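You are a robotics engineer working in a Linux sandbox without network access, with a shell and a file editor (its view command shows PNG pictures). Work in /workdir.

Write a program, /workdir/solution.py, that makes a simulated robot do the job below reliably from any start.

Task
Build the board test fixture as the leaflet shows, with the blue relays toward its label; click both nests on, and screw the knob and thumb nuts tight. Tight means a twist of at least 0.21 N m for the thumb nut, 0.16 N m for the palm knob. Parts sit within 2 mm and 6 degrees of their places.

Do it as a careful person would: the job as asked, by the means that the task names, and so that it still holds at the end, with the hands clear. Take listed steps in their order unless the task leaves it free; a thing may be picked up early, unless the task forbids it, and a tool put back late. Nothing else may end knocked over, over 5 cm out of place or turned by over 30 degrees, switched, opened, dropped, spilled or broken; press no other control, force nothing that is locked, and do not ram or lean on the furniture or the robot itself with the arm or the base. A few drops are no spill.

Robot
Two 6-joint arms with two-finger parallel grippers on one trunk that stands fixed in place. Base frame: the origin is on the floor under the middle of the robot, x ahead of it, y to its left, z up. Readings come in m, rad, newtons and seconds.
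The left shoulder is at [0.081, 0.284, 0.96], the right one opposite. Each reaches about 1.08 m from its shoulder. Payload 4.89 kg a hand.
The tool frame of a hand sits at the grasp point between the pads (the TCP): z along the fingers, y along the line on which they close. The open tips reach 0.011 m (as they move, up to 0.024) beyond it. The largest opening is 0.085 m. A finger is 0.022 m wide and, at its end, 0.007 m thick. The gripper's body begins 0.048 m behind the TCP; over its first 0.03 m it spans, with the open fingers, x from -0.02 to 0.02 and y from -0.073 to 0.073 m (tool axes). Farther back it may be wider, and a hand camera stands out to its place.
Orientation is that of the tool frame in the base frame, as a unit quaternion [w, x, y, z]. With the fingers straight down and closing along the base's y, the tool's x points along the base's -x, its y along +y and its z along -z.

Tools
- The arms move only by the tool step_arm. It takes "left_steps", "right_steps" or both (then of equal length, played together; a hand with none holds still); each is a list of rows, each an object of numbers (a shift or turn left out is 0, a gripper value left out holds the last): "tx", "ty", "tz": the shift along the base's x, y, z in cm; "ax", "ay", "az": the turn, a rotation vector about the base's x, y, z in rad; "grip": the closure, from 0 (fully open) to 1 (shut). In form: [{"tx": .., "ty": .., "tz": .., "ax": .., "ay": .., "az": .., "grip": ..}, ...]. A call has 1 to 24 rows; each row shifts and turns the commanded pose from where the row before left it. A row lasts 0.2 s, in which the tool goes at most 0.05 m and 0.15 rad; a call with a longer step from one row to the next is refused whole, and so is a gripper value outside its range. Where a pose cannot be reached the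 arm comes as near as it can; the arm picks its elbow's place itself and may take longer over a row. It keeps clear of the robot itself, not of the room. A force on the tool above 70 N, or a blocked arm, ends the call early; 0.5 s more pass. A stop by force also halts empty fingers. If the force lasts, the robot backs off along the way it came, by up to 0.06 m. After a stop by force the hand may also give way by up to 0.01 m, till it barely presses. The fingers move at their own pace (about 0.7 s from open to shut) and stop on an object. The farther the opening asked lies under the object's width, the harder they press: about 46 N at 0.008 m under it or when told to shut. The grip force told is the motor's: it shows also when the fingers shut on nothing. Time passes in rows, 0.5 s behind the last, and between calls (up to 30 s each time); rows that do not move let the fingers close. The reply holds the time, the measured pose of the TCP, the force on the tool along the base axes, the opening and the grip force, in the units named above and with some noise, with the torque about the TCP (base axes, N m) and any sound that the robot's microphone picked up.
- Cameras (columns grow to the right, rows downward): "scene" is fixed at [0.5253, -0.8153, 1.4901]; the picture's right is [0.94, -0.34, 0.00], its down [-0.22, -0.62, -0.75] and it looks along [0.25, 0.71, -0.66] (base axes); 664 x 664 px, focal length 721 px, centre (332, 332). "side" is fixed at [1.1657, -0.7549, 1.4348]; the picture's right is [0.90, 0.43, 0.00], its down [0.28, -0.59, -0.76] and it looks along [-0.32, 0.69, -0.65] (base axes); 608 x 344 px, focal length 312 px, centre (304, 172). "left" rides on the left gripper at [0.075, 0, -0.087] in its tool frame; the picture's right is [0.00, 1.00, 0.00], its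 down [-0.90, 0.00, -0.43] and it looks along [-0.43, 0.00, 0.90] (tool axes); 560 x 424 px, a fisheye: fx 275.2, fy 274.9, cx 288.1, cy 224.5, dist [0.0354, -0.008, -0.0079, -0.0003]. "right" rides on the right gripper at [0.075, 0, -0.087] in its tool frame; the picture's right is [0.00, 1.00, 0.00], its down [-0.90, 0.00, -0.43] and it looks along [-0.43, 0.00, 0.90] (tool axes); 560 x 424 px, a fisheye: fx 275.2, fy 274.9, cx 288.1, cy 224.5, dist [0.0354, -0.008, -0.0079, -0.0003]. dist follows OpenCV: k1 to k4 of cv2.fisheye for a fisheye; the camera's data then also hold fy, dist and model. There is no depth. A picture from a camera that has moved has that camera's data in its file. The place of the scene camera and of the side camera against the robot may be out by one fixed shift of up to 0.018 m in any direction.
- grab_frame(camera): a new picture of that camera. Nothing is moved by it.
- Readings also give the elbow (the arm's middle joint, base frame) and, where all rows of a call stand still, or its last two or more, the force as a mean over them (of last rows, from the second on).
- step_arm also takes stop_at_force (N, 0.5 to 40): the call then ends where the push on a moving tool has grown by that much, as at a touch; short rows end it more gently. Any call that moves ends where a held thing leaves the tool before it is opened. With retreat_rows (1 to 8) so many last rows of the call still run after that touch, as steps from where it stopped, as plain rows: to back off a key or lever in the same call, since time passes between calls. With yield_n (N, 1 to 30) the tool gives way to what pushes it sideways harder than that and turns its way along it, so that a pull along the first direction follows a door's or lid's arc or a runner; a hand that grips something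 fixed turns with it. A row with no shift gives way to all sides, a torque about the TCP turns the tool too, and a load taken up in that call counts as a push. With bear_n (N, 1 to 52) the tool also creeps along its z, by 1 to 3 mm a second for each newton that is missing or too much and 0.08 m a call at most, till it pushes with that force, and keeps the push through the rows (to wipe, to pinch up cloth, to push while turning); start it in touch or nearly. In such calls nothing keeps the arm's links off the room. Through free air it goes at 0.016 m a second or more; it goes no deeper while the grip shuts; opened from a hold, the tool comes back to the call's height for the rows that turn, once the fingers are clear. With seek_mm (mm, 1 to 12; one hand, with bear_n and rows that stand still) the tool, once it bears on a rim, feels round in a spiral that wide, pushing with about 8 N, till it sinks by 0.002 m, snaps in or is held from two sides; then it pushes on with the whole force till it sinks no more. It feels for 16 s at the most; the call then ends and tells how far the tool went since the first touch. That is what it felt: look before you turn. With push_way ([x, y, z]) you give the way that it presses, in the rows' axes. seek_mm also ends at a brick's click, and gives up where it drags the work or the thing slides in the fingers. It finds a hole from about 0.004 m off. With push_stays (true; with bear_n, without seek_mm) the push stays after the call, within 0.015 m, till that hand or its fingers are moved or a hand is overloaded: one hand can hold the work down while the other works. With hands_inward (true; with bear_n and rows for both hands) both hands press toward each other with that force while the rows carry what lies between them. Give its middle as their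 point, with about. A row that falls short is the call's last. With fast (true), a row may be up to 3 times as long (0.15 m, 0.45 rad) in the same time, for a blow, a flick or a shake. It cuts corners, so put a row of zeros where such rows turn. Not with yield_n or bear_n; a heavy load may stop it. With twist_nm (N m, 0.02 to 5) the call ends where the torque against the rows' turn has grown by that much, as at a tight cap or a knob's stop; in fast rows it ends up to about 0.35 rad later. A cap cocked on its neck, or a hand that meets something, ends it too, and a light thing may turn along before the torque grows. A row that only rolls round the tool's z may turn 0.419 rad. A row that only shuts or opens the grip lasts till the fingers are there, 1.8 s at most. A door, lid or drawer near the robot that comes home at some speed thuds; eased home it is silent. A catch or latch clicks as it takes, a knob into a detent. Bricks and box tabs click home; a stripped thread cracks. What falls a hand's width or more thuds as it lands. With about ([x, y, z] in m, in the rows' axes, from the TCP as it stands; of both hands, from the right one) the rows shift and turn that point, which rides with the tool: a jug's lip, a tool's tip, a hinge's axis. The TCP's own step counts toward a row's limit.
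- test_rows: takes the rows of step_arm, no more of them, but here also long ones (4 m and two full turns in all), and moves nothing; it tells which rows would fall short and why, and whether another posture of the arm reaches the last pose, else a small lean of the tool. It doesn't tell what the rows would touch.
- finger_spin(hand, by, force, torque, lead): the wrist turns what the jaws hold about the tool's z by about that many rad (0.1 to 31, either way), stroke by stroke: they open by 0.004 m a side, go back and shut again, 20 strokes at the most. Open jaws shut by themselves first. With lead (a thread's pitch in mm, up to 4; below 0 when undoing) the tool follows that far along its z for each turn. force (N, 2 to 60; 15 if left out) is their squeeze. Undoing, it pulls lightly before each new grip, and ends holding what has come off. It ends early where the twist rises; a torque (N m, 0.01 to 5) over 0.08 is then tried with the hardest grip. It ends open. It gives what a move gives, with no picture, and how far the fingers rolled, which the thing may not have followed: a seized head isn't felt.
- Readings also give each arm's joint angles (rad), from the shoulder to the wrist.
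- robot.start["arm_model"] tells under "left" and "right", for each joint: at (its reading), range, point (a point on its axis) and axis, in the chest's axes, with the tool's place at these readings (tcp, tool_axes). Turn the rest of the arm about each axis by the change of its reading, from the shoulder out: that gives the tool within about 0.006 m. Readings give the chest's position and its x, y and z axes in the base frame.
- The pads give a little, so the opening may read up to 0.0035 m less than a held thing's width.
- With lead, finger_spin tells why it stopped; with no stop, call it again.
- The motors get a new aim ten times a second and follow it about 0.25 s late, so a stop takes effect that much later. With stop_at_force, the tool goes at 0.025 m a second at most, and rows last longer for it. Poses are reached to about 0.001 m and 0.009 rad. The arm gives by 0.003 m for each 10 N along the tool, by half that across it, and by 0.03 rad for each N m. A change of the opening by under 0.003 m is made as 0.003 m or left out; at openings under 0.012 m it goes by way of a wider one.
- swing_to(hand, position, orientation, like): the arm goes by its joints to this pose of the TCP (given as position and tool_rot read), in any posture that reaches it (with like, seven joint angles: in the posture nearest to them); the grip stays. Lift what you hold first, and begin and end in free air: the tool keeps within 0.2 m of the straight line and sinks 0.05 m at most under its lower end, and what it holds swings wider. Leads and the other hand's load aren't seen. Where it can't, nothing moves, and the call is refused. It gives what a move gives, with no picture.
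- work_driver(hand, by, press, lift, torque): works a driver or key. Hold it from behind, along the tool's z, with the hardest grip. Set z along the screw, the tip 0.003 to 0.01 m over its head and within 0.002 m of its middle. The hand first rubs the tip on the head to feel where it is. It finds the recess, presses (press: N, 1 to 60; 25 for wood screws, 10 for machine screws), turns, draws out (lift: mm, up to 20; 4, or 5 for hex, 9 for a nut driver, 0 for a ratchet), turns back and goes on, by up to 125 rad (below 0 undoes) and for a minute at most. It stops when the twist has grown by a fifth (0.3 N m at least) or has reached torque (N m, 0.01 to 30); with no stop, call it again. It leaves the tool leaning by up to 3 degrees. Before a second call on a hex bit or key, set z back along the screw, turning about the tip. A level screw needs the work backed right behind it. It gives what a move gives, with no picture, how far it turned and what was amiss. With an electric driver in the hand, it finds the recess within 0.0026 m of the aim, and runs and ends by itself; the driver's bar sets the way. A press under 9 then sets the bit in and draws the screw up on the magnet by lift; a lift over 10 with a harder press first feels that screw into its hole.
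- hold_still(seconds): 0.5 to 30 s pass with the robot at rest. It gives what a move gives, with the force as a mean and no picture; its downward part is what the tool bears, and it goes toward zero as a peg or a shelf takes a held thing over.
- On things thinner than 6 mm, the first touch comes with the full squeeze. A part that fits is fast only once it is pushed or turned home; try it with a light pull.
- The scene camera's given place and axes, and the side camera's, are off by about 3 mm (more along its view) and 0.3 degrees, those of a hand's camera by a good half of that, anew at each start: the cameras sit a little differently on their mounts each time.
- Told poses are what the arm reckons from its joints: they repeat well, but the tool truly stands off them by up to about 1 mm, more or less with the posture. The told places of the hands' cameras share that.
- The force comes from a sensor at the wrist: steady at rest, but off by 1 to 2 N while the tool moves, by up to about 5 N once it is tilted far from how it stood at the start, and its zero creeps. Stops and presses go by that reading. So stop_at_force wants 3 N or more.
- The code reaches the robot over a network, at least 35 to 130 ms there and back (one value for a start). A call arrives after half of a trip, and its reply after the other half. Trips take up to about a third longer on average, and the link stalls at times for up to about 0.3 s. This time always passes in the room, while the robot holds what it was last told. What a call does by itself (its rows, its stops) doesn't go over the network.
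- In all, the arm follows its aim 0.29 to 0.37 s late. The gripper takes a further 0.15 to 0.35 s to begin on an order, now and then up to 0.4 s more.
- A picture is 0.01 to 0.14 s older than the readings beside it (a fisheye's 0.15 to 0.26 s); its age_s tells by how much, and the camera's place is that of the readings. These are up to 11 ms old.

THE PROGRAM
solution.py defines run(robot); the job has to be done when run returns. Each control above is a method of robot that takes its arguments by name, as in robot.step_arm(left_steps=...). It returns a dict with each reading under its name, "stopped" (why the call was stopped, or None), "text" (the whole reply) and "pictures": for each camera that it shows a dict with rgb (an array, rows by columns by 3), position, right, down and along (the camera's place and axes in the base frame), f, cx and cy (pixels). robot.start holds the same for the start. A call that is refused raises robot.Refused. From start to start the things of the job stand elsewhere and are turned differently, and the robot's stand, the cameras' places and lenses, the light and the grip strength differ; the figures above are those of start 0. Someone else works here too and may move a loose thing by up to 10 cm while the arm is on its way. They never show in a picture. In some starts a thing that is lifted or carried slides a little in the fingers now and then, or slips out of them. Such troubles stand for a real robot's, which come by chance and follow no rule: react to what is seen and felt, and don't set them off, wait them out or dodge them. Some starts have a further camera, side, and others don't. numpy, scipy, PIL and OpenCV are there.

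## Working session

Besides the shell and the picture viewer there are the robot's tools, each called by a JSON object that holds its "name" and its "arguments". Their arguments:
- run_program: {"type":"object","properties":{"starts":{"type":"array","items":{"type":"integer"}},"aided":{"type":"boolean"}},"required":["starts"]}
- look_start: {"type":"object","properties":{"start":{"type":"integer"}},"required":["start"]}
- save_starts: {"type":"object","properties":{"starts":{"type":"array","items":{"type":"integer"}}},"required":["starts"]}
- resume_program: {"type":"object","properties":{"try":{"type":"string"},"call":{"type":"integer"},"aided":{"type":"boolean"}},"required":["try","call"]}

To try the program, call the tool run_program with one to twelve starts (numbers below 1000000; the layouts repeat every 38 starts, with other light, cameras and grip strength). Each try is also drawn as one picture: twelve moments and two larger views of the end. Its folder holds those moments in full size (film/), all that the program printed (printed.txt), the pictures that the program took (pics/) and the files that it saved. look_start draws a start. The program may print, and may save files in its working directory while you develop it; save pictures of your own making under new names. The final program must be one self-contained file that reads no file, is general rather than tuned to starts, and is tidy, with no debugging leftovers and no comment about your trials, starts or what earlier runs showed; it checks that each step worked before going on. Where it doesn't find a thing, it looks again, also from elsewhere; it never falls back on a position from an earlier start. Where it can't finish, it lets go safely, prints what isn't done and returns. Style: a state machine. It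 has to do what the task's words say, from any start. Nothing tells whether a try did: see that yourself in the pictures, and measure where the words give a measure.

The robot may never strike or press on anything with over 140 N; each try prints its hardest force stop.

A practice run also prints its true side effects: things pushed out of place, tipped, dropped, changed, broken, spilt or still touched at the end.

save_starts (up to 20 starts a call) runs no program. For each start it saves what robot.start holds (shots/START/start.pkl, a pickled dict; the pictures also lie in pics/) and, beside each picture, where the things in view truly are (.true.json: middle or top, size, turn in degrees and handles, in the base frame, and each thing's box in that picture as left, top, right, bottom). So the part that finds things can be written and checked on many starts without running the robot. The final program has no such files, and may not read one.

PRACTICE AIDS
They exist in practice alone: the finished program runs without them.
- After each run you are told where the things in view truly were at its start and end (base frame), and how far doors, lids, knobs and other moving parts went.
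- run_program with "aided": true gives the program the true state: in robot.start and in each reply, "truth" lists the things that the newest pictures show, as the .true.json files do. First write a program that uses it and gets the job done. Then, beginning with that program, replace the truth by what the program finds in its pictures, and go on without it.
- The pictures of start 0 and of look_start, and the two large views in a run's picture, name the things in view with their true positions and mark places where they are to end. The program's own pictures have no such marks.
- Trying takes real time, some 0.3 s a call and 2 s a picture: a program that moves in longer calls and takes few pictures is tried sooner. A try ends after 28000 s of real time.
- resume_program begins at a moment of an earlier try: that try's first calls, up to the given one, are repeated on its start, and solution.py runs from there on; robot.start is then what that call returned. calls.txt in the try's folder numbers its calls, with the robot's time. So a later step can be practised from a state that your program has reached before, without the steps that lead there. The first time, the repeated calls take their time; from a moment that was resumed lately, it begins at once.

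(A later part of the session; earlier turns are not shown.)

{"name": "run_program", "arguments": {"starts": [228,231,234,248,236,238,239,241,243,246,254,258], "aided": true}}

```text
start 228: the program ran to its end; ended at 1620 s after 792 calls; force stops 0; side effects: jig press plate on the floor; picture: runs/036_start228/film.png
truly, at the start (base frame, m): fixture base middle [0.787, -0.049, 0.791], turned -16.0 degrees; relay board middle [0.826, -0.411, 0.748], turned 70.0 degrees; brass pillar middle [0.699, 0.334, 0.771], turned -49.0 degrees; brass pillar middle [0.786, 0.132, 0.76], turned -132.0 degrees; brass pillar middle [0.723, 0.098, 0.76], turned 93.0 degrees; brass pillar middle [0.638, 0.151, 0.76], turned 19.0 degrees; probe plate middle [0.961, -0.264, 0.764], turned -98.0 degrees; press plate middle [0.872, -0.251, 0.769], turned -98.0 degrees; probe block middle [0.633, 0.265, 0.749], turned 123.0 degrees; spring sleeve middle [0.759, 0.069, 0.755], turned -101.0 degrees; presser pin middle [0.816, 0.416, 0.756], turned -131.0 degrees; probe block middle [0.865, 0.432, 0.749], turned -3.0 degrees; spring sleeve middle [0.679, 0.184, 0.755], turned 175.0 degrees; presser pin middle [0.727, 0.194, 0.756], turned 142.0 degrees; board nest middle [0.71, 0.315, 0.745], turned -90.0 degrees; thumb nut middle [0.924, -0.415, 0.747], turned 111.0 degrees
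truly, at the end (base frame, m): fixture base middle [0.787, -0.049, 0.791], turned -16.0 degrees; relay board middle [0.787, -0.049, 0.768], turned -15.0 degrees; brass pillar middle [0.732, -0.054, 0.77], turned -105.0 degrees; brass pillar middle [0.832, -0.082, 0.77], turned -3.0 degrees; probe plate middle [0.787, -0.05, 0.787], turned -16.0 degrees; press plate middle [0.321, -0.014, 0.022], turned 20.0 degrees; probe block middle [0.812, -0.057, 0.79], turned 164.0 degrees; spring sleeve middle [0.858, -0.07, 0.806], turned 75.0 degrees; presser pin middle [0.816, 0.416, 0.756], turned -131.0 degrees; probe block middle [0.762, -0.043, 0.79], turned 165.0 degrees; spring sleeve middle [0.716, -0.029, 0.806], turned 149.0 degrees; presser pin middle [0.727, 0.194, 0.756], turned 142.0 degrees; board nest middle [0.812, -0.057, 0.797], turned 164.0 degrees; thumb nut middle [0.924, -0.415, 0.747], turned 111.0 degrees; board nest middle [0.762, -0.043, 0.797], turned -15.0 degrees; thumb nut middle [0.751, -0.426, 0.747], turned 145.0 degrees
grasp: the pillar slipped out
carry: the probe block slipped out
grasp: the fingers missed the press plate
grasp: the left hand was held up
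push: no way to get at the press plate
push: no way to get at the press plate
push: no way to get at the press plate
Not done: press plate, presser pin, presser pin, palm knob, thumb nut, thumb nut, tightening the nuts

start 231: the program ran to its end; ended at 1384 s after 766 calls; force stops 0; side effects: none; picture: runs/036_start231/film.png
truly, at the start (base frame, m): fixture base middle [0.564, -0.071, 0.791], turned -55.0 degrees; relay board middle [0.55, -0.53, 0.748], turned -58.0 degrees; brass pillar middle [0.765, 0.041, 0.76], turned 167.0 degrees; brass pillar middle [0.532, 0.256, 0.768], turned -25.0 degrees; brass pillar middle [0.816, -0.007, 0.76], turned -165.0 degrees; brass pillar middle [0.602, 0.294, 0.746], turned -87.0 degrees; probe plate middle [0.749, -0.297, 0.764], turned -88.0 degrees; press plate middle [0.659, -0.3, 0.769], turned -88.0 degrees; probe block middle [0.638, 0.458, 0.749], turned 88.0 degrees; spring sleeve middle [0.584, 0.105, 0.755], turned -54.0 degrees; presser pin middle [0.518, 0.156, 0.756], turned 123.0 degrees; probe block middle [0.694, -0.071, 0.749], turned -21.0 degrees; spring sleeve middle [0.563, 0.149, 0.755], turned 56.0 degrees; presser pin middle [0.771, -0.008, 0.756], turned -60.0 degrees; board nest middle [0.514, 0.257, 0.745], turned -60.0 degrees; thumb nut middle [0.646, -0.483, 0.747], turned 8.0 degrees
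truly, at the end (base frame, m): fixture base middle [0.564, -0.071, 0.791], turned -55.0 degrees; relay board middle [0.564, -0.071, 0.768], turned -55.0 degrees; brass pillar middle [0.578, -0.125, 0.77], turned -28.0 degrees; brass pillar middle [0.518, -0.04, 0.77], turned 126.0 degrees; probe plate middle [0.564, -0.072, 0.787], turned -55.0 degrees; press plate middle [0.564, -0.072, 0.83], turned -55.0 degrees; probe block middle [0.549, -0.051, 0.79], turned -54.0 degrees; spring sleeve middle [0.606, -0.132, 0.806], turned -70.0 degrees; presser pin middle [0.579, -0.093, 0.823], turned 100.0 degrees; probe block middle [0.579, -0.093, 0.79], turned 125.0 degrees; spring sleeve middle [0.521, -0.011, 0.806], turned 45.0 degrees; presser pin middle [0.549, -0.051, 0.823], turned -50.0 degrees; board nest middle [0.549, -0.051, 0.797], turned -54.0 degrees; thumb nut middle [0.606, -0.132, 0.843], turned -111.0 degrees; board nest middle [0.578, -0.093, 0.797], turned 125.0 degrees; thumb nut middle [0.521, -0.011, 0.843], turned 174.0 degrees
grasp: the left hand was held up
grasp: the left hand was held up
grasp: the left hand was held up
grasp: the left hand was held up
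grasp: the fingers missed the press plate
grasp: the presser pin has moved
Not done: tightening the nuts

start 234: the program ran to its end; ended at 2067 s after 1042 calls; force stops 0; side effects: none; picture: runs/036_start234/film.png
truly, at the start (base frame, m): fixture base middle [0.81, -0.101, 0.791], turned -89.0 degrees; relay board middle [0.504, -0.216, 0.748], turned 162.0 degrees; brass pillar middle [0.588, 0.36, 0.76], turned 140.0 degrees; brass pillar middle [0.807, 0.243, 0.76], turned -167.0 degrees; brass pillar middle [0.822, 0.288, 0.76], turned 70.0 degrees; brass pillar middle [0.581, 0.071, 0.76], turned 174.0 degrees; probe plate middle [0.719, -0.355, 0.764], turned -99.0 degrees; press plate middle [0.63, -0.341, 0.769], turned -99.0 degrees; probe block middle [0.629, 0.425, 0.749], turned -47.0 degrees; spring sleeve middle [0.787, 0.081, 0.755], turned 106.0 degrees; presser pin middle [0.611, 0.104, 0.756], turned 29.0 degrees; probe block middle [0.553, 0.407, 0.749], turned 62.0 degrees; spring sleeve middle [0.637, -0.101, 0.755], turned 13.0 degrees; presser pin middle [0.598, -0.143, 0.756], turned 146.0 degrees; board nest middle [0.569, 0.274, 0.745], turned 86.0 degrees; thumb nut middle [0.519, -0.03, 0.747], turned 170.0 degrees
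truly, at the end (base frame, m): fixture base middle [0.81, -0.101, 0.791], turned -89.0 degrees; relay board middle [0.81, -0.101, 0.768], turned -88.0 degrees; brass pillar middle [0.792, -0.153, 0.77], turned 31.0 degrees; brass pillar middle [0.789, -0.049, 0.77], turned -165.0 degrees; probe plate middle [0.81, -0.1, 0.787], turned -89.0 degrees; press plate middle [0.81, -0.1, 0.83], turned -89.0 degrees; probe block middle [0.809, -0.075, 0.79], turned -89.0 degrees; spring sleeve middle [0.811, -0.175, 0.806], turned 84.0 degrees; presser pin middle [0.808, -0.074, 0.823], turned 32.0 degrees; probe block middle [0.81, -0.126, 0.79], turned 92.0 degrees; spring sleeve middle [0.808, -0.026, 0.806], turned 13.0 degrees; presser pin middle [0.81, -0.127, 0.823], turned 161.0 degrees; board nest middle [0.809, -0.074, 0.797], turned 92.0 degrees; thumb nut middle [0.812, -0.175, 0.843], turned -3.0 degrees; board nest middle [0.81, -0.126, 0.797], turned -88.0 degrees; thumb nut middle [0.808, -0.027, 0.843], turned -32.0 degrees
carry: the relay board slipped out
check: the pillar is not in its place
set_down: the probe block slipped out
carry: the nest slipped out
Not done: tightening the nuts

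start 248: the program ran to its end; ended at 1280 s after 696 calls; force stops 0; side effects: none; picture: runs/036_start248/film.png
truly, at the start (base frame, m): fixture base middle [0.617, -0.394, 0.791], turned 61.0 degrees; relay board middle [0.419, -0.457, 0.76], turned 10.0 degrees; brass pillar middle [0.862, -0.054, 0.76], turned 13.0 degrees; brass pillar middle [0.833, -0.42, 0.76], turned -34.0 degrees; brass pillar middle [0.682, -0.133, 0.76], turned 112.0 degrees; brass pillar middle [0.61, -0.562, 0.76], turned -60.0 degrees; probe plate middle [0.553, -0.696, 0.764], turned -130.0 degrees; press plate middle [0.485, -0.638, 0.769], turned -130.0 degrees; probe block middle [0.883, -0.004, 0.749], turned -60.0 degrees; spring sleeve middle [0.719, -0.285, 0.755], turned 156.0 degrees; presser pin middle [0.991, -0.272, 0.756], turned 23.0 degrees; probe block middle [1.013, -0.404, 0.749], turned -40.0 degrees; spring sleeve middle [0.81, -0.07, 0.755], turned 114.0 degrees; presser pin middle [0.893, -0.418, 0.756], turned 109.0 degrees; board nest middle [0.759, -0.122, 0.745], turned 46.0 degrees; thumb nut middle [0.407, -0.473, 0.749], turned -102.0 degrees
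truly, at the end (base frame, m): fixture base middle [0.618, -0.394, 0.791], turned 61.0 degrees; relay board middle [0.618, -0.395, 0.768], turned 61.0 degrees; brass pillar middle [0.626, -0.339, 0.77], turned 17.0 degrees; brass pillar middle [0.576, -0.431, 0.77], turned -94.0 degrees; brass pillar middle [0.66, -0.358, 0.77], turned 45.0 degrees; brass pillar middle [0.61, -0.449, 0.77], turned -43.0 degrees; probe plate middle [0.618, -0.394, 0.787], turned 61.0 degrees; press plate middle [0.618, -0.394, 0.83], turned -119.0 degrees; probe block middle [0.606, -0.417, 0.79], turned -119.0 degrees; spring sleeve middle [0.654, -0.329, 0.806], turned 160.0 degrees; presser pin middle [0.605, -0.418, 0.823], turned -177.0 degrees; probe block middle [0.631, -0.372, 0.79], turned -119.0 degrees; spring sleeve middle [0.582, -0.459, 0.806], turned 90.0 degrees; presser pin middle [0.63, -0.372, 0.823], turned 122.0 degrees; board nest middle [0.605, -0.417, 0.797], turned 61.0 degrees; thumb nut middle [0.654, -0.329, 0.843], turned 65.0 degrees
grasp: the pillar slipped out
grasp: the right hand was held up
grasp: the right hand was held up
grasp: the right hand was held up
Not done: tightening the nuts

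start 236: the program ran to its end; ended at 1971 s after 992 calls; force stops 0; side effects: jig nut0 on the floor; picture: runs/036_start236/film.png
truly, at the start (base frame, m): fixture base middle [0.643, 0.039, 0.791], turned 33.0 degrees; relay board middle [0.581, -0.11, 0.748], turned 172.0 degrees; brass pillar middle [0.874, 0.086, 0.76], turned 120.0 degrees; brass pillar middle [0.864, 0.304, 0.76], turned -59.0 degrees; brass pillar middle [0.845, 0.08, 0.76], turned -9.0 degrees; brass pillar middle [0.767, 0.455, 0.76], turned 55.0 degrees; probe plate middle [0.841, -0.237, 0.764], turned -62.0 degrees; press plate middle [0.762, -0.279, 0.769], turned -62.0 degrees; probe block middle [0.549, 0.329, 0.749], turned 75.0 degrees; spring sleeve middle [0.631, 0.247, 0.755], turned 135.0 degrees; presser pin middle [0.845, 0.022, 0.756], turned 20.0 degrees; probe block middle [0.792, -0.043, 0.749], turned -15.0 degrees; spring sleeve middle [0.623, 0.396, 0.755], turned -29.0 degrees; presser pin middle [0.888, 0.423, 0.756], turned 94.0 degrees; board nest middle [0.681, 0.495, 0.745], turned 84.0 degrees; thumb nut middle [0.549, -0.238, 0.747], turned 13.0 degrees
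truly, at the end (base frame, m): fixture base middle [0.643, 0.039, 0.791], turned 33.0 degrees; relay board middle [0.643, 0.039, 0.768], turned 33.0 degrees; brass pillar middle [0.677, 0.083, 0.77], turned 107.0 degrees; brass pillar middle [0.589, 0.027, 0.77], turned -161.0 degrees; brass pillar middle [0.609, -0.005, 0.77], turned -12.0 degrees; probe plate middle [0.644, 0.039, 0.787], turned 33.0 degrees; press plate middle [0.643, 0.039, 0.83], turned 32.0 degrees; probe block middle [0.666, 0.053, 0.79], turned 33.0 degrees; spring sleeve middle [0.706, 0.078, 0.806], turned -5.0 degrees; presser pin middle [0.665, 0.053, 0.823], turned 14.0 degrees; probe block middle [0.622, 0.025, 0.79], turned 32.0 degrees; spring sleeve middle [0.581, -0.001, 0.806], turned 85.0 degrees; presser pin middle [0.621, 0.025, 0.823], turned -88.0 degrees; board nest middle [0.622, 0.025, 0.797], turned 32.0 degrees; thumb nut middle [0.851, -0.325, 0.013], turned 142.0 degrees; board nest middle [0.665, 0.053, 0.797], turned 33.0 degrees
carry: the probe block slipped out
carry: the nest slipped out
carry: the sleeve slipped out
carry: the presser pin slipped out
carry: the palm knob slipped out
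carry: the thumb nut slipped out
search: nothing found
search: nothing found
search: nothing found
Not done: thumb nut, tightening the nuts

start 238: the program ran to its end; ended at 1105 s after 605 calls; force stops 0; side effects: none; picture: runs/036_start238/film.png
truly, at the start (base frame, m): fixture base middle [0.543, -0.002, 0.791], turned 48.0 degrees; relay board middle [0.555, -0.232, 0.762], turned 7.0 degrees; brass pillar middle [0.475, 0.224, 0.76], turned 59.0 degrees; brass pillar middle [0.489, 0.285, 0.76], turned 35.0 degrees; brass pillar middle [0.846, 0.251, 0.76], turned 52.0 degrees; brass pillar middle [0.738, -0.082, 0.76], turned -50.0 degrees; probe plate middle [0.741, -0.285, 0.764], turned -96.0 degrees; press plate middle [0.652, -0.275, 0.769], turned -96.0 degrees; probe block middle [0.705, 0.016, 0.749], turned 56.0 degrees; spring sleeve middle [0.786, 0.364, 0.755], turned -161.0 degrees; presser pin middle [0.675, 0.085, 0.756], turned -1.0 degrees; probe block middle [0.818, 0.068, 0.749], turned -179.0 degrees; spring sleeve middle [0.745, 0.116, 0.755], turned 85.0 degrees; presser pin middle [0.485, 0.186, 0.756], turned -19.0 degrees; board nest middle [0.569, 0.18, 0.745], turned 120.0 degrees; thumb nut middle [0.69, -0.06, 0.747], turned 6.0 degrees
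truly, at the end (base frame, m): fixture base middle [0.543, -0.002, 0.791], turned 48.0 degrees; relay board middle [0.542, -0.002, 0.768], turned 47.0 degrees; brass pillar middle [0.563, 0.049, 0.77], turned 107.0 degrees; brass pillar middle [0.494, -0.028, 0.77], turned -54.0 degrees; brass pillar middle [0.592, 0.024, 0.77], turned -28.0 degrees; brass pillar middle [0.522, -0.053, 0.77], turned -43.0 degrees; probe plate middle [0.542, -0.002, 0.787], turned -132.0 degrees; press plate middle [0.543, -0.002, 0.83], turned -133.0 degrees; probe block middle [0.56, 0.018, 0.79], turned 47.0 degrees; spring sleeve middle [0.493, -0.056, 0.806], turned 148.0 degrees; presser pin middle [0.561, 0.018, 0.823], turned 5.0 degrees; probe block middle [0.525, -0.021, 0.79], turned -133.0 degrees; spring sleeve middle [0.593, 0.053, 0.806], turned 88.0 degrees; presser pin middle [0.525, -0.021, 0.823], turned 148.0 degrees; board nest middle [0.525, -0.021, 0.797], turned 47.0 degrees; thumb nut middle [0.493, -0.057, 0.843], turned -146.0 degrees
carry: the relay board slipped out
carry: the pillar slipped out
carry: the nest slipped out
carry: the presser pin slipped out
Not done: tightening the nuts

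start 239: the program ran to its end; ended at 1329 s after 721 calls; force stops 0; side effects: none; picture: runs/036_start239/film.png
truly, at the start (base frame, m): fixture base middle [0.796, 0.081, 0.791], turned -1.0 degrees; relay board middle [0.676, -0.044, 0.748], turned 104.0 degrees; brass pillar middle [0.62, 0.313, 0.76], turned -102.0 degrees; brass pillar middle [0.868, -0.048, 0.76], turned 144.0 degrees; brass pillar middle [0.869, 0.314, 0.76], turned -43.0 degrees; brass pillar middle [0.774, 0.367, 0.76], turned -94.0 degrees; probe plate middle [0.909, -0.265, 0.764], turned -82.0 degrees; press plate middle [0.82, -0.278, 0.769], turned -82.0 degrees; probe block middle [0.89, 0.426, 0.749], turned -31.0 degrees; spring sleeve middle [0.601, 0.277, 0.755], turned 6.0 degrees; presser pin middle [0.823, 0.415, 0.756], turned 157.0 degrees; probe block middle [0.675, 0.352, 0.749], turned 80.0 degrees; spring sleeve middle [0.617, 0.165, 0.755], turned 175.0 degrees; presser pin middle [0.662, 0.054, 0.756], turned 80.0 degrees; board nest middle [0.928, 0.448, 0.745], turned -111.0 degrees; thumb nut middle [0.637, -0.363, 0.747], turned -70.0 degrees
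truly, at the end (base frame, m): fixture base middle [0.796, 0.081, 0.791], turned -1.0 degrees; relay board middle [0.796, 0.081, 0.768], turned -1.0 degrees; brass pillar middle [0.848, 0.099, 0.77], turned -151.0 degrees; brass pillar middle [0.848, 0.061, 0.77], turned -45.0 degrees; brass pillar middle [0.744, 0.1, 0.77], turned -152.0 degrees; brass pillar middle [0.744, 0.062, 0.77], turned -152.0 degrees; probe plate middle [0.796, 0.081, 0.787], turned -1.0 degrees; press plate middle [0.795, 0.081, 0.83], turned -1.0 degrees; probe block middle [0.77, 0.081, 0.79], turned 179.0 degrees; spring sleeve middle [0.722, 0.082, 0.806], turned -11.0 degrees; presser pin middle [0.821, 0.081, 0.823], turned 135.0 degrees; probe block middle [0.822, 0.081, 0.79], turned -1.0 degrees; presser pin middle [0.77, 0.081, 0.823], turned 78.0 degrees; board nest middle [0.77, 0.081, 0.797], turned 179.0 degrees; thumb nut middle [0.722, 0.082, 0.843], turned 162.0 degrees; board nest middle [0.822, 0.081, 0.797], turned -1.0 degrees
carry: the pillar slipped out
grasp: the right hand was held up
carry: the pillar slipped out
carry: the probe block slipped out
carry: the nest slipped out
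carry: the thumb nut slipped out
Not done: tightening the nuts

start 241: the program ran to its end; ended at 1534 s after 797 calls; force stops 0; side effects: none; picture: runs/036_start241/film.png
truly, at the start (base frame, m): fixture base middle [0.641, -0.074, 0.791], turned 179.0 degrees; relay board middle [0.498, -0.511, 0.748], turned -123.0 degrees; brass pillar middle [0.677, 0.021, 0.76], turned 80.0 degrees; brass pillar middle [0.481, 0.008, 0.76], turned 68.0 degrees; brass pillar middle [0.743, 0.109, 0.76], turned 15.0 degrees; brass pillar middle [0.844, -0.104, 0.76], turned -93.0 degrees; probe plate middle [0.752, -0.31, 0.764], turned -90.0 degrees; press plate middle [0.662, -0.31, 0.769], turned -90.0 degrees; probe block middle [0.839, 0.073, 0.749], turned 154.0 degrees; spring sleeve middle [0.537, 0.173, 0.755], turned 145.0 degrees; presser pin middle [0.644, 0.012, 0.756], turned -133.0 degrees; probe block middle [0.624, 0.191, 0.749], turned -95.0 degrees; spring sleeve middle [0.768, 0.004, 0.755], turned -33.0 degrees; presser pin middle [0.508, 0.464, 0.756], turned -46.0 degrees; board nest middle [0.595, 0.329, 0.745], turned 159.0 degrees; thumb nut middle [0.615, -0.172, 0.747], turned 108.0 degrees
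truly, at the end (base frame, m): fixture base middle [0.641, -0.074, 0.791], turned 179.0 degrees; relay board middle [0.641, -0.074, 0.768], turned 179.0 degrees; brass pillar middle [0.693, -0.094, 0.77], turned 119.0 degrees; brass pillar middle [0.589, -0.092, 0.77], turned 89.0 degrees; brass pillar middle [0.693, -0.056, 0.77], turned -21.0 degrees; brass pillar middle [0.589, -0.054, 0.77], turned -91.0 degrees; probe plate middle [0.641, -0.074, 0.787], turned -1.0 degrees; press plate middle [0.658, -0.195, 0.762], turned -45.0 degrees; probe block middle [0.616, -0.074, 0.79], turned -1.0 degrees; spring sleeve middle [0.715, -0.075, 0.806], turned 101.0 degrees; presser pin middle [0.644, 0.012, 0.756], turned -133.0 degrees; probe block middle [0.668, -0.075, 0.79], turned 179.0 degrees; spring sleeve middle [0.567, -0.073, 0.806], turned -45.0 degrees; presser pin middle [0.508, 0.464, 0.756], turned -46.0 degrees; board nest middle [0.615, -0.074, 0.797], turned 179.0 degrees; thumb nut middle [0.618, -0.178, 0.75], turned 114.0 degrees
carry: the pillar slipped out
carry: the pillar slipped out
carry: the probe plate slipped out
grasp: the probe plate has moved
carry: the probe block slipped out
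carry: the nest slipped out
grasp: the nest slipped out
carry: the sleeve slipped out
carry: the press plate slipped out
carry: the press plate slipped out
Not done: press plate, presser pin, presser pin, palm knob, thumb nut, thumb nut, tightening the nuts

start 243: the program ran to its end; ended at 940 s after 480 calls; force stops 0; side effects: none; picture: runs/036_start243/film.png
truly, at the start (base frame, m): fixture base middle [0.737, 0.089, 0.791], turned -174.0 degrees; relay board middle [0.889, 0.003, 0.748], turned 118.0 degrees; brass pillar middle [1.003, 0.178, 0.76], turned -103.0 degrees; brass pillar middle [1.023, -0.013, 0.76], turned 101.0 degrees; brass pillar middle [0.795, 0.463, 0.76], turned -73.0 degrees; brass pillar middle [0.876, 0.433, 0.76], turned -59.0 degrees; probe plate middle [0.949, -0.239, 0.764], turned -82.0 degrees; press plate middle [0.86, -0.252, 0.769], turned -82.0 degrees; probe block middle [0.7, -0.02, 0.749], turned 153.0 degrees; spring sleeve middle [0.767, 0.221, 0.755], turned 39.0 degrees; presser pin middle [1.009, 0.335, 0.756], turned 79.0 degrees; probe block middle [0.81, -0.045, 0.749], turned 33.0 degrees; spring sleeve middle [0.676, 0.492, 0.755], turned -9.0 degrees; presser pin middle [0.979, 0.232, 0.756], turned -117.0 degrees; board nest middle [0.928, 0.123, 0.745], turned 79.0 degrees; thumb nut middle [0.786, -0.382, 0.747], turned -161.0 degrees
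truly, at the end (base frame, m): fixture base middle [0.737, 0.089, 0.791], turned -174.0 degrees; relay board middle [0.737, 0.089, 0.768], turned -174.0 degrees; brass pillar middle [0.683, 0.102, 0.77], turned 128.0 degrees; brass pillar middle [0.687, 0.064, 0.77], turned -159.0 degrees; brass pillar middle [0.791, 0.076, 0.77], turned -51.0 degrees; probe plate middle [0.737, 0.089, 0.787], turned 6.0 degrees; press plate middle [0.86, -0.252, 0.769], turned -82.0 degrees; probe block middle [0.712, 0.086, 0.79], turned -174.0 degrees; spring sleeve middle [0.767, 0.221, 0.755], turned 39.0 degrees; presser pin middle [1.009, 0.335, 0.756], turned 79.0 degrees; probe block middle [0.764, 0.092, 0.79], turned 6.0 degrees; spring sleeve middle [0.676, 0.492, 0.755], turned -9.0 degrees; presser pin middle [0.979, 0.232, 0.756], turned -117.0 degrees; board nest middle [0.763, 0.092, 0.797], turned 6.0 degrees; thumb nut middle [0.786, -0.382, 0.747], turned -161.0 degrees; board nest middle [0.712, 0.086, 0.796], turned 6.0 degrees
carry: the probe block slipped out
carry: the nest slipped out
press_on: the nest does not click
recover: the right hand was held up
recover: the right hand was held up
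grasp: the right hand was held up
grasp: the left hand was held up
push: no way to get at the nest
grasp: the right hand was held up
grasp: the right hand was held up
push: no way to get at the nest
grasp: the left hand was held up
grasp: the right hand was held up
push: no way to get at the nest
grasp: the left hand was held up
grasp: the right hand was held up
push: no way to get at the nest
Not done: nest, sleeve, sleeve, press plate, presser pin, presser pin, palm knob, thumb nut, thumb nut, tightening the nuts

start 246: the program ran to its end; ended at 1348 s after 723 calls; force stops 0; side effects: none; picture: runs/036_start246/film.png
truly, at the start (base frame, m): fixture base middle [0.779, -0.069, 0.791], turned -166.0 degrees; relay board middle [0.69, -0.297, 0.76], turned -108.0 degrees; brass pillar middle [0.724, 0.371, 0.76], turned 37.0 degrees; brass pillar middle [0.597, 0.282, 0.76], turned -95.0 degrees; brass pillar middle [0.836, 0.1, 0.76], turned 72.0 degrees; brass pillar middle [0.656, 0.204, 0.76], turned 24.0 degrees; probe plate middle [0.873, -0.253, 0.764], turned -91.0 degrees; press plate middle [0.783, -0.252, 0.769], turned -91.0 degrees; probe block middle [0.827, 0.48, 0.749], turned 0.0 degrees; spring sleeve middle [0.656, 0.448, 0.755], turned 22.0 degrees; presser pin middle [0.639, 0.002, 0.756], turned 2.0 degrees; probe block middle [0.666, 0.072, 0.749], turned 87.0 degrees; spring sleeve middle [0.555, -0.102, 0.755], turned 24.0 degrees; presser pin middle [0.934, 0.384, 0.756], turned -49.0 degrees; board nest middle [0.937, 0.305, 0.745], turned 155.0 degrees; thumb nut middle [0.969, -0.316, 0.747], turned 34.0 degrees
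truly, at the end (base frame, m): fixture base middle [0.779, -0.069, 0.791], turned -166.0 degrees; relay board middle [0.779, -0.069, 0.768], turned -166.0 degrees; brass pillar middle [0.724, -0.063, 0.77], turned -102.0 degrees; brass pillar middle [0.733, -0.1, 0.77], turned 60.0 degrees; brass pillar middle [0.834, -0.075, 0.77], turned 44.0 degrees; probe plate middle [0.779, -0.07, 0.787], turned -166.0 degrees; press plate middle [0.779, -0.069, 0.83], turned -166.0 degrees; probe block middle [0.754, -0.076, 0.79], turned 14.0 degrees; spring sleeve middle [0.707, -0.087, 0.806], turned -21.0 degrees; presser pin middle [0.805, -0.063, 0.823], turned -14.0 degrees; probe block middle [0.805, -0.063, 0.79], turned -166.0 degrees; spring sleeve middle [0.851, -0.051, 0.806], turned -32.0 degrees; presser pin middle [0.754, -0.075, 0.823], turned -55.0 degrees; board nest middle [0.805, -0.063, 0.797], turned -166.0 degrees; thumb nut middle [0.851, -0.051, 0.843], turned -125.0 degrees; board nest middle [0.754, -0.076, 0.797], turned 14.0 degrees
carry: the relay board slipped out
carry: the probe plate slipped out
carry: the probe block slipped out
carry: the nest slipped out
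carry: the sleeve slipped out
carry: the press plate slipped out
carry: the presser pin slipped out
Not done: tightening the nuts

start 254: the program ran to its end; ended at 1069 s after 571 calls; force stops 0; side effects: none; picture: runs/036_start254/film.png
truly, at the start (base frame, m): fixture base middle [0.713, -0.096, 0.791], turned 147.0 degrees; relay board middle [0.488, -0.026, 0.748], turned 140.0 degrees; brass pillar middle [0.578, 0.071, 0.76], turned 21.0 degrees; brass pillar middle [0.818, 0.089, 0.76], turned 175.0 degrees; brass pillar middle [0.75, 0.343, 0.76], turned -53.0 degrees; brass pillar middle [0.698, 0.362, 0.76], turned -35.0 degrees; probe plate middle [0.767, -0.306, 0.764], turned -95.0 degrees; press plate middle [0.677, -0.298, 0.769], turned -95.0 degrees; probe block middle [0.49, 0.139, 0.749], turned 109.0 degrees; spring sleeve middle [0.565, 0.239, 0.755], turned -162.0 degrees; presser pin middle [0.584, 0.438, 0.756], turned 141.0 degrees; probe block middle [0.628, 0.08, 0.749], turned 109.0 degrees; spring sleeve middle [0.511, 0.264, 0.755], turned 35.0 degrees; presser pin middle [0.844, 0.202, 0.756], turned 20.0 degrees; board nest middle [0.547, -0.08, 0.745], turned -90.0 degrees; thumb nut middle [0.572, -0.482, 0.747], turned 85.0 degrees
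truly, at the end (base frame, m): fixture base middle [0.713, -0.096, 0.791], turned 147.0 degrees; relay board middle [0.713, -0.096, 0.768], turned 147.0 degrees; brass pillar middle [0.747, -0.141, 0.77], turned 74.0 degrees; brass pillar middle [0.767, -0.108, 0.77], turned 57.0 degrees; brass pillar middle [0.659, -0.084, 0.77], turned 73.0 degrees; brass pillar middle [0.68, -0.052, 0.77], turned -62.0 degrees; probe plate middle [0.714, -0.096, 0.787], turned 147.0 degrees; press plate middle [0.677, -0.298, 0.769], turned -95.0 degrees; probe block middle [0.692, -0.082, 0.79], turned 147.0 degrees; spring sleeve middle [0.565, 0.239, 0.755], turned -162.0 degrees; presser pin middle [0.584, 0.438, 0.756], turned 141.0 degrees; probe block middle [0.735, -0.11, 0.79], turned 147.0 degrees; spring sleeve middle [0.511, 0.264, 0.755], turned 35.0 degrees; presser pin middle [0.844, 0.202, 0.756], turned 20.0 degrees; board nest middle [0.736, -0.109, 0.796], turned -33.0 degrees; thumb nut middle [0.572, -0.482, 0.747], turned 85.0 degrees
carry: the relay board slipped out
carry: the pillar slipped out
carry: the pillar slipped out
carry: the pillar slipped out
carry: the probe plate slipped out
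carry: the nest slipped out
press_on: the nest does not click
recover: the left hand was held up
recover: the left hand was held up
press_on: the nest does not click
recover: the left hand was held up
press_on: the nest does not click
recover: the left hand was held up
recover: the left hand was held up
press_on: the nest does not click
recover: the left hand was held up
recover: the left hand was held up
press_on: the nest does not click
recover: the left hand was held up
press_on: the nest does not click
recover: the left hand was held up
Not done: nest, nest, sleeve, sleeve, press plate, presser pin, presser pin, palm knob, thumb nut, thumb nut, tightening the nuts

start 258: the program ran to its end; ended at 1518 s after 801 calls; force stops 0; side effects: none; picture: runs/036_start258/film.png
truly, at the start (base frame, m): fixture base middle [0.605, -0.032, 0.791], turned 178.0 degrees; relay board middle [0.652, -0.439, 0.748], turned 43.0 degrees; brass pillar middle [0.542, 0.284, 0.76], turned -155.0 degrees; brass pillar middle [0.82, 0.34, 0.76], turned 8.0 degrees; brass pillar middle [0.635, 0.052, 0.76], turned 42.0 degrees; brass pillar middle [0.678, 0.383, 0.76], turned -28.0 degrees; probe plate middle [0.794, -0.274, 0.764], turned -91.0 degrees; press plate middle [0.704, -0.273, 0.769], turned -91.0 degrees; probe block middle [0.577, 0.1, 0.749], turned -66.0 degrees; spring sleeve middle [0.533, 0.184, 0.755], turned 49.0 degrees; presser pin middle [0.755, 0.075, 0.756], turned 103.0 degrees; probe block middle [0.803, -0.02, 0.749], turned -74.0 degrees; spring sleeve middle [0.668, 0.329, 0.755], turned 141.0 degrees; presser pin middle [0.774, -0.061, 0.756], turned 90.0 degrees; board nest middle [0.94, 0.38, 0.745], turned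 -8.0 degrees; thumb nut middle [0.649, -0.145, 0.747], turned -105.0 degrees
truly, at the end (base frame, m): fixture base middle [0.605, -0.032, 0.791], turned 178.0 degrees; relay board middle [0.605, -0.032, 0.768], turned 178.0 degrees; brass pillar middle [0.656, -0.053, 0.77], turned -2.0 degrees; brass pillar middle [0.658, -0.015, 0.77], turned -33.0 degrees; brass pillar middle [0.554, -0.011, 0.77], turned 27.0 degrees; brass pillar middle [0.552, -0.049, 0.77], turned -62.0 degrees; probe plate middle [0.605, -0.032, 0.787], turned 178.0 degrees; press plate middle [0.605, -0.032, 0.83], turned 178.0 degrees; probe block middle [0.58, -0.031, 0.79], turned 178.0 degrees; spring sleeve middle [0.531, -0.029, 0.806], turned 23.0 degrees; presser pin middle [0.579, -0.031, 0.823], turned 106.0 degrees; probe block middle [0.631, -0.033, 0.79], turned -2.0 degrees; spring sleeve middle [0.679, -0.035, 0.806], turned 80.0 degrees; presser pin middle [0.632, -0.033, 0.823], turned -139.0 degrees; board nest middle [0.579, -0.031, 0.797], turned -2.0 degrees; thumb nut middle [0.679, -0.035, 0.843], turned 89.0 degrees
carry: the pillar slipped out
carry: the pillar slipped out
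grasp: the right hand was held up
carry: the probe plate slipped out
carry: the probe block slipped out
carry: the sleeve slipped out
carry: the presser pin slipped out
carry: the thumb nut slipped out
Not done: tightening the nuts
```

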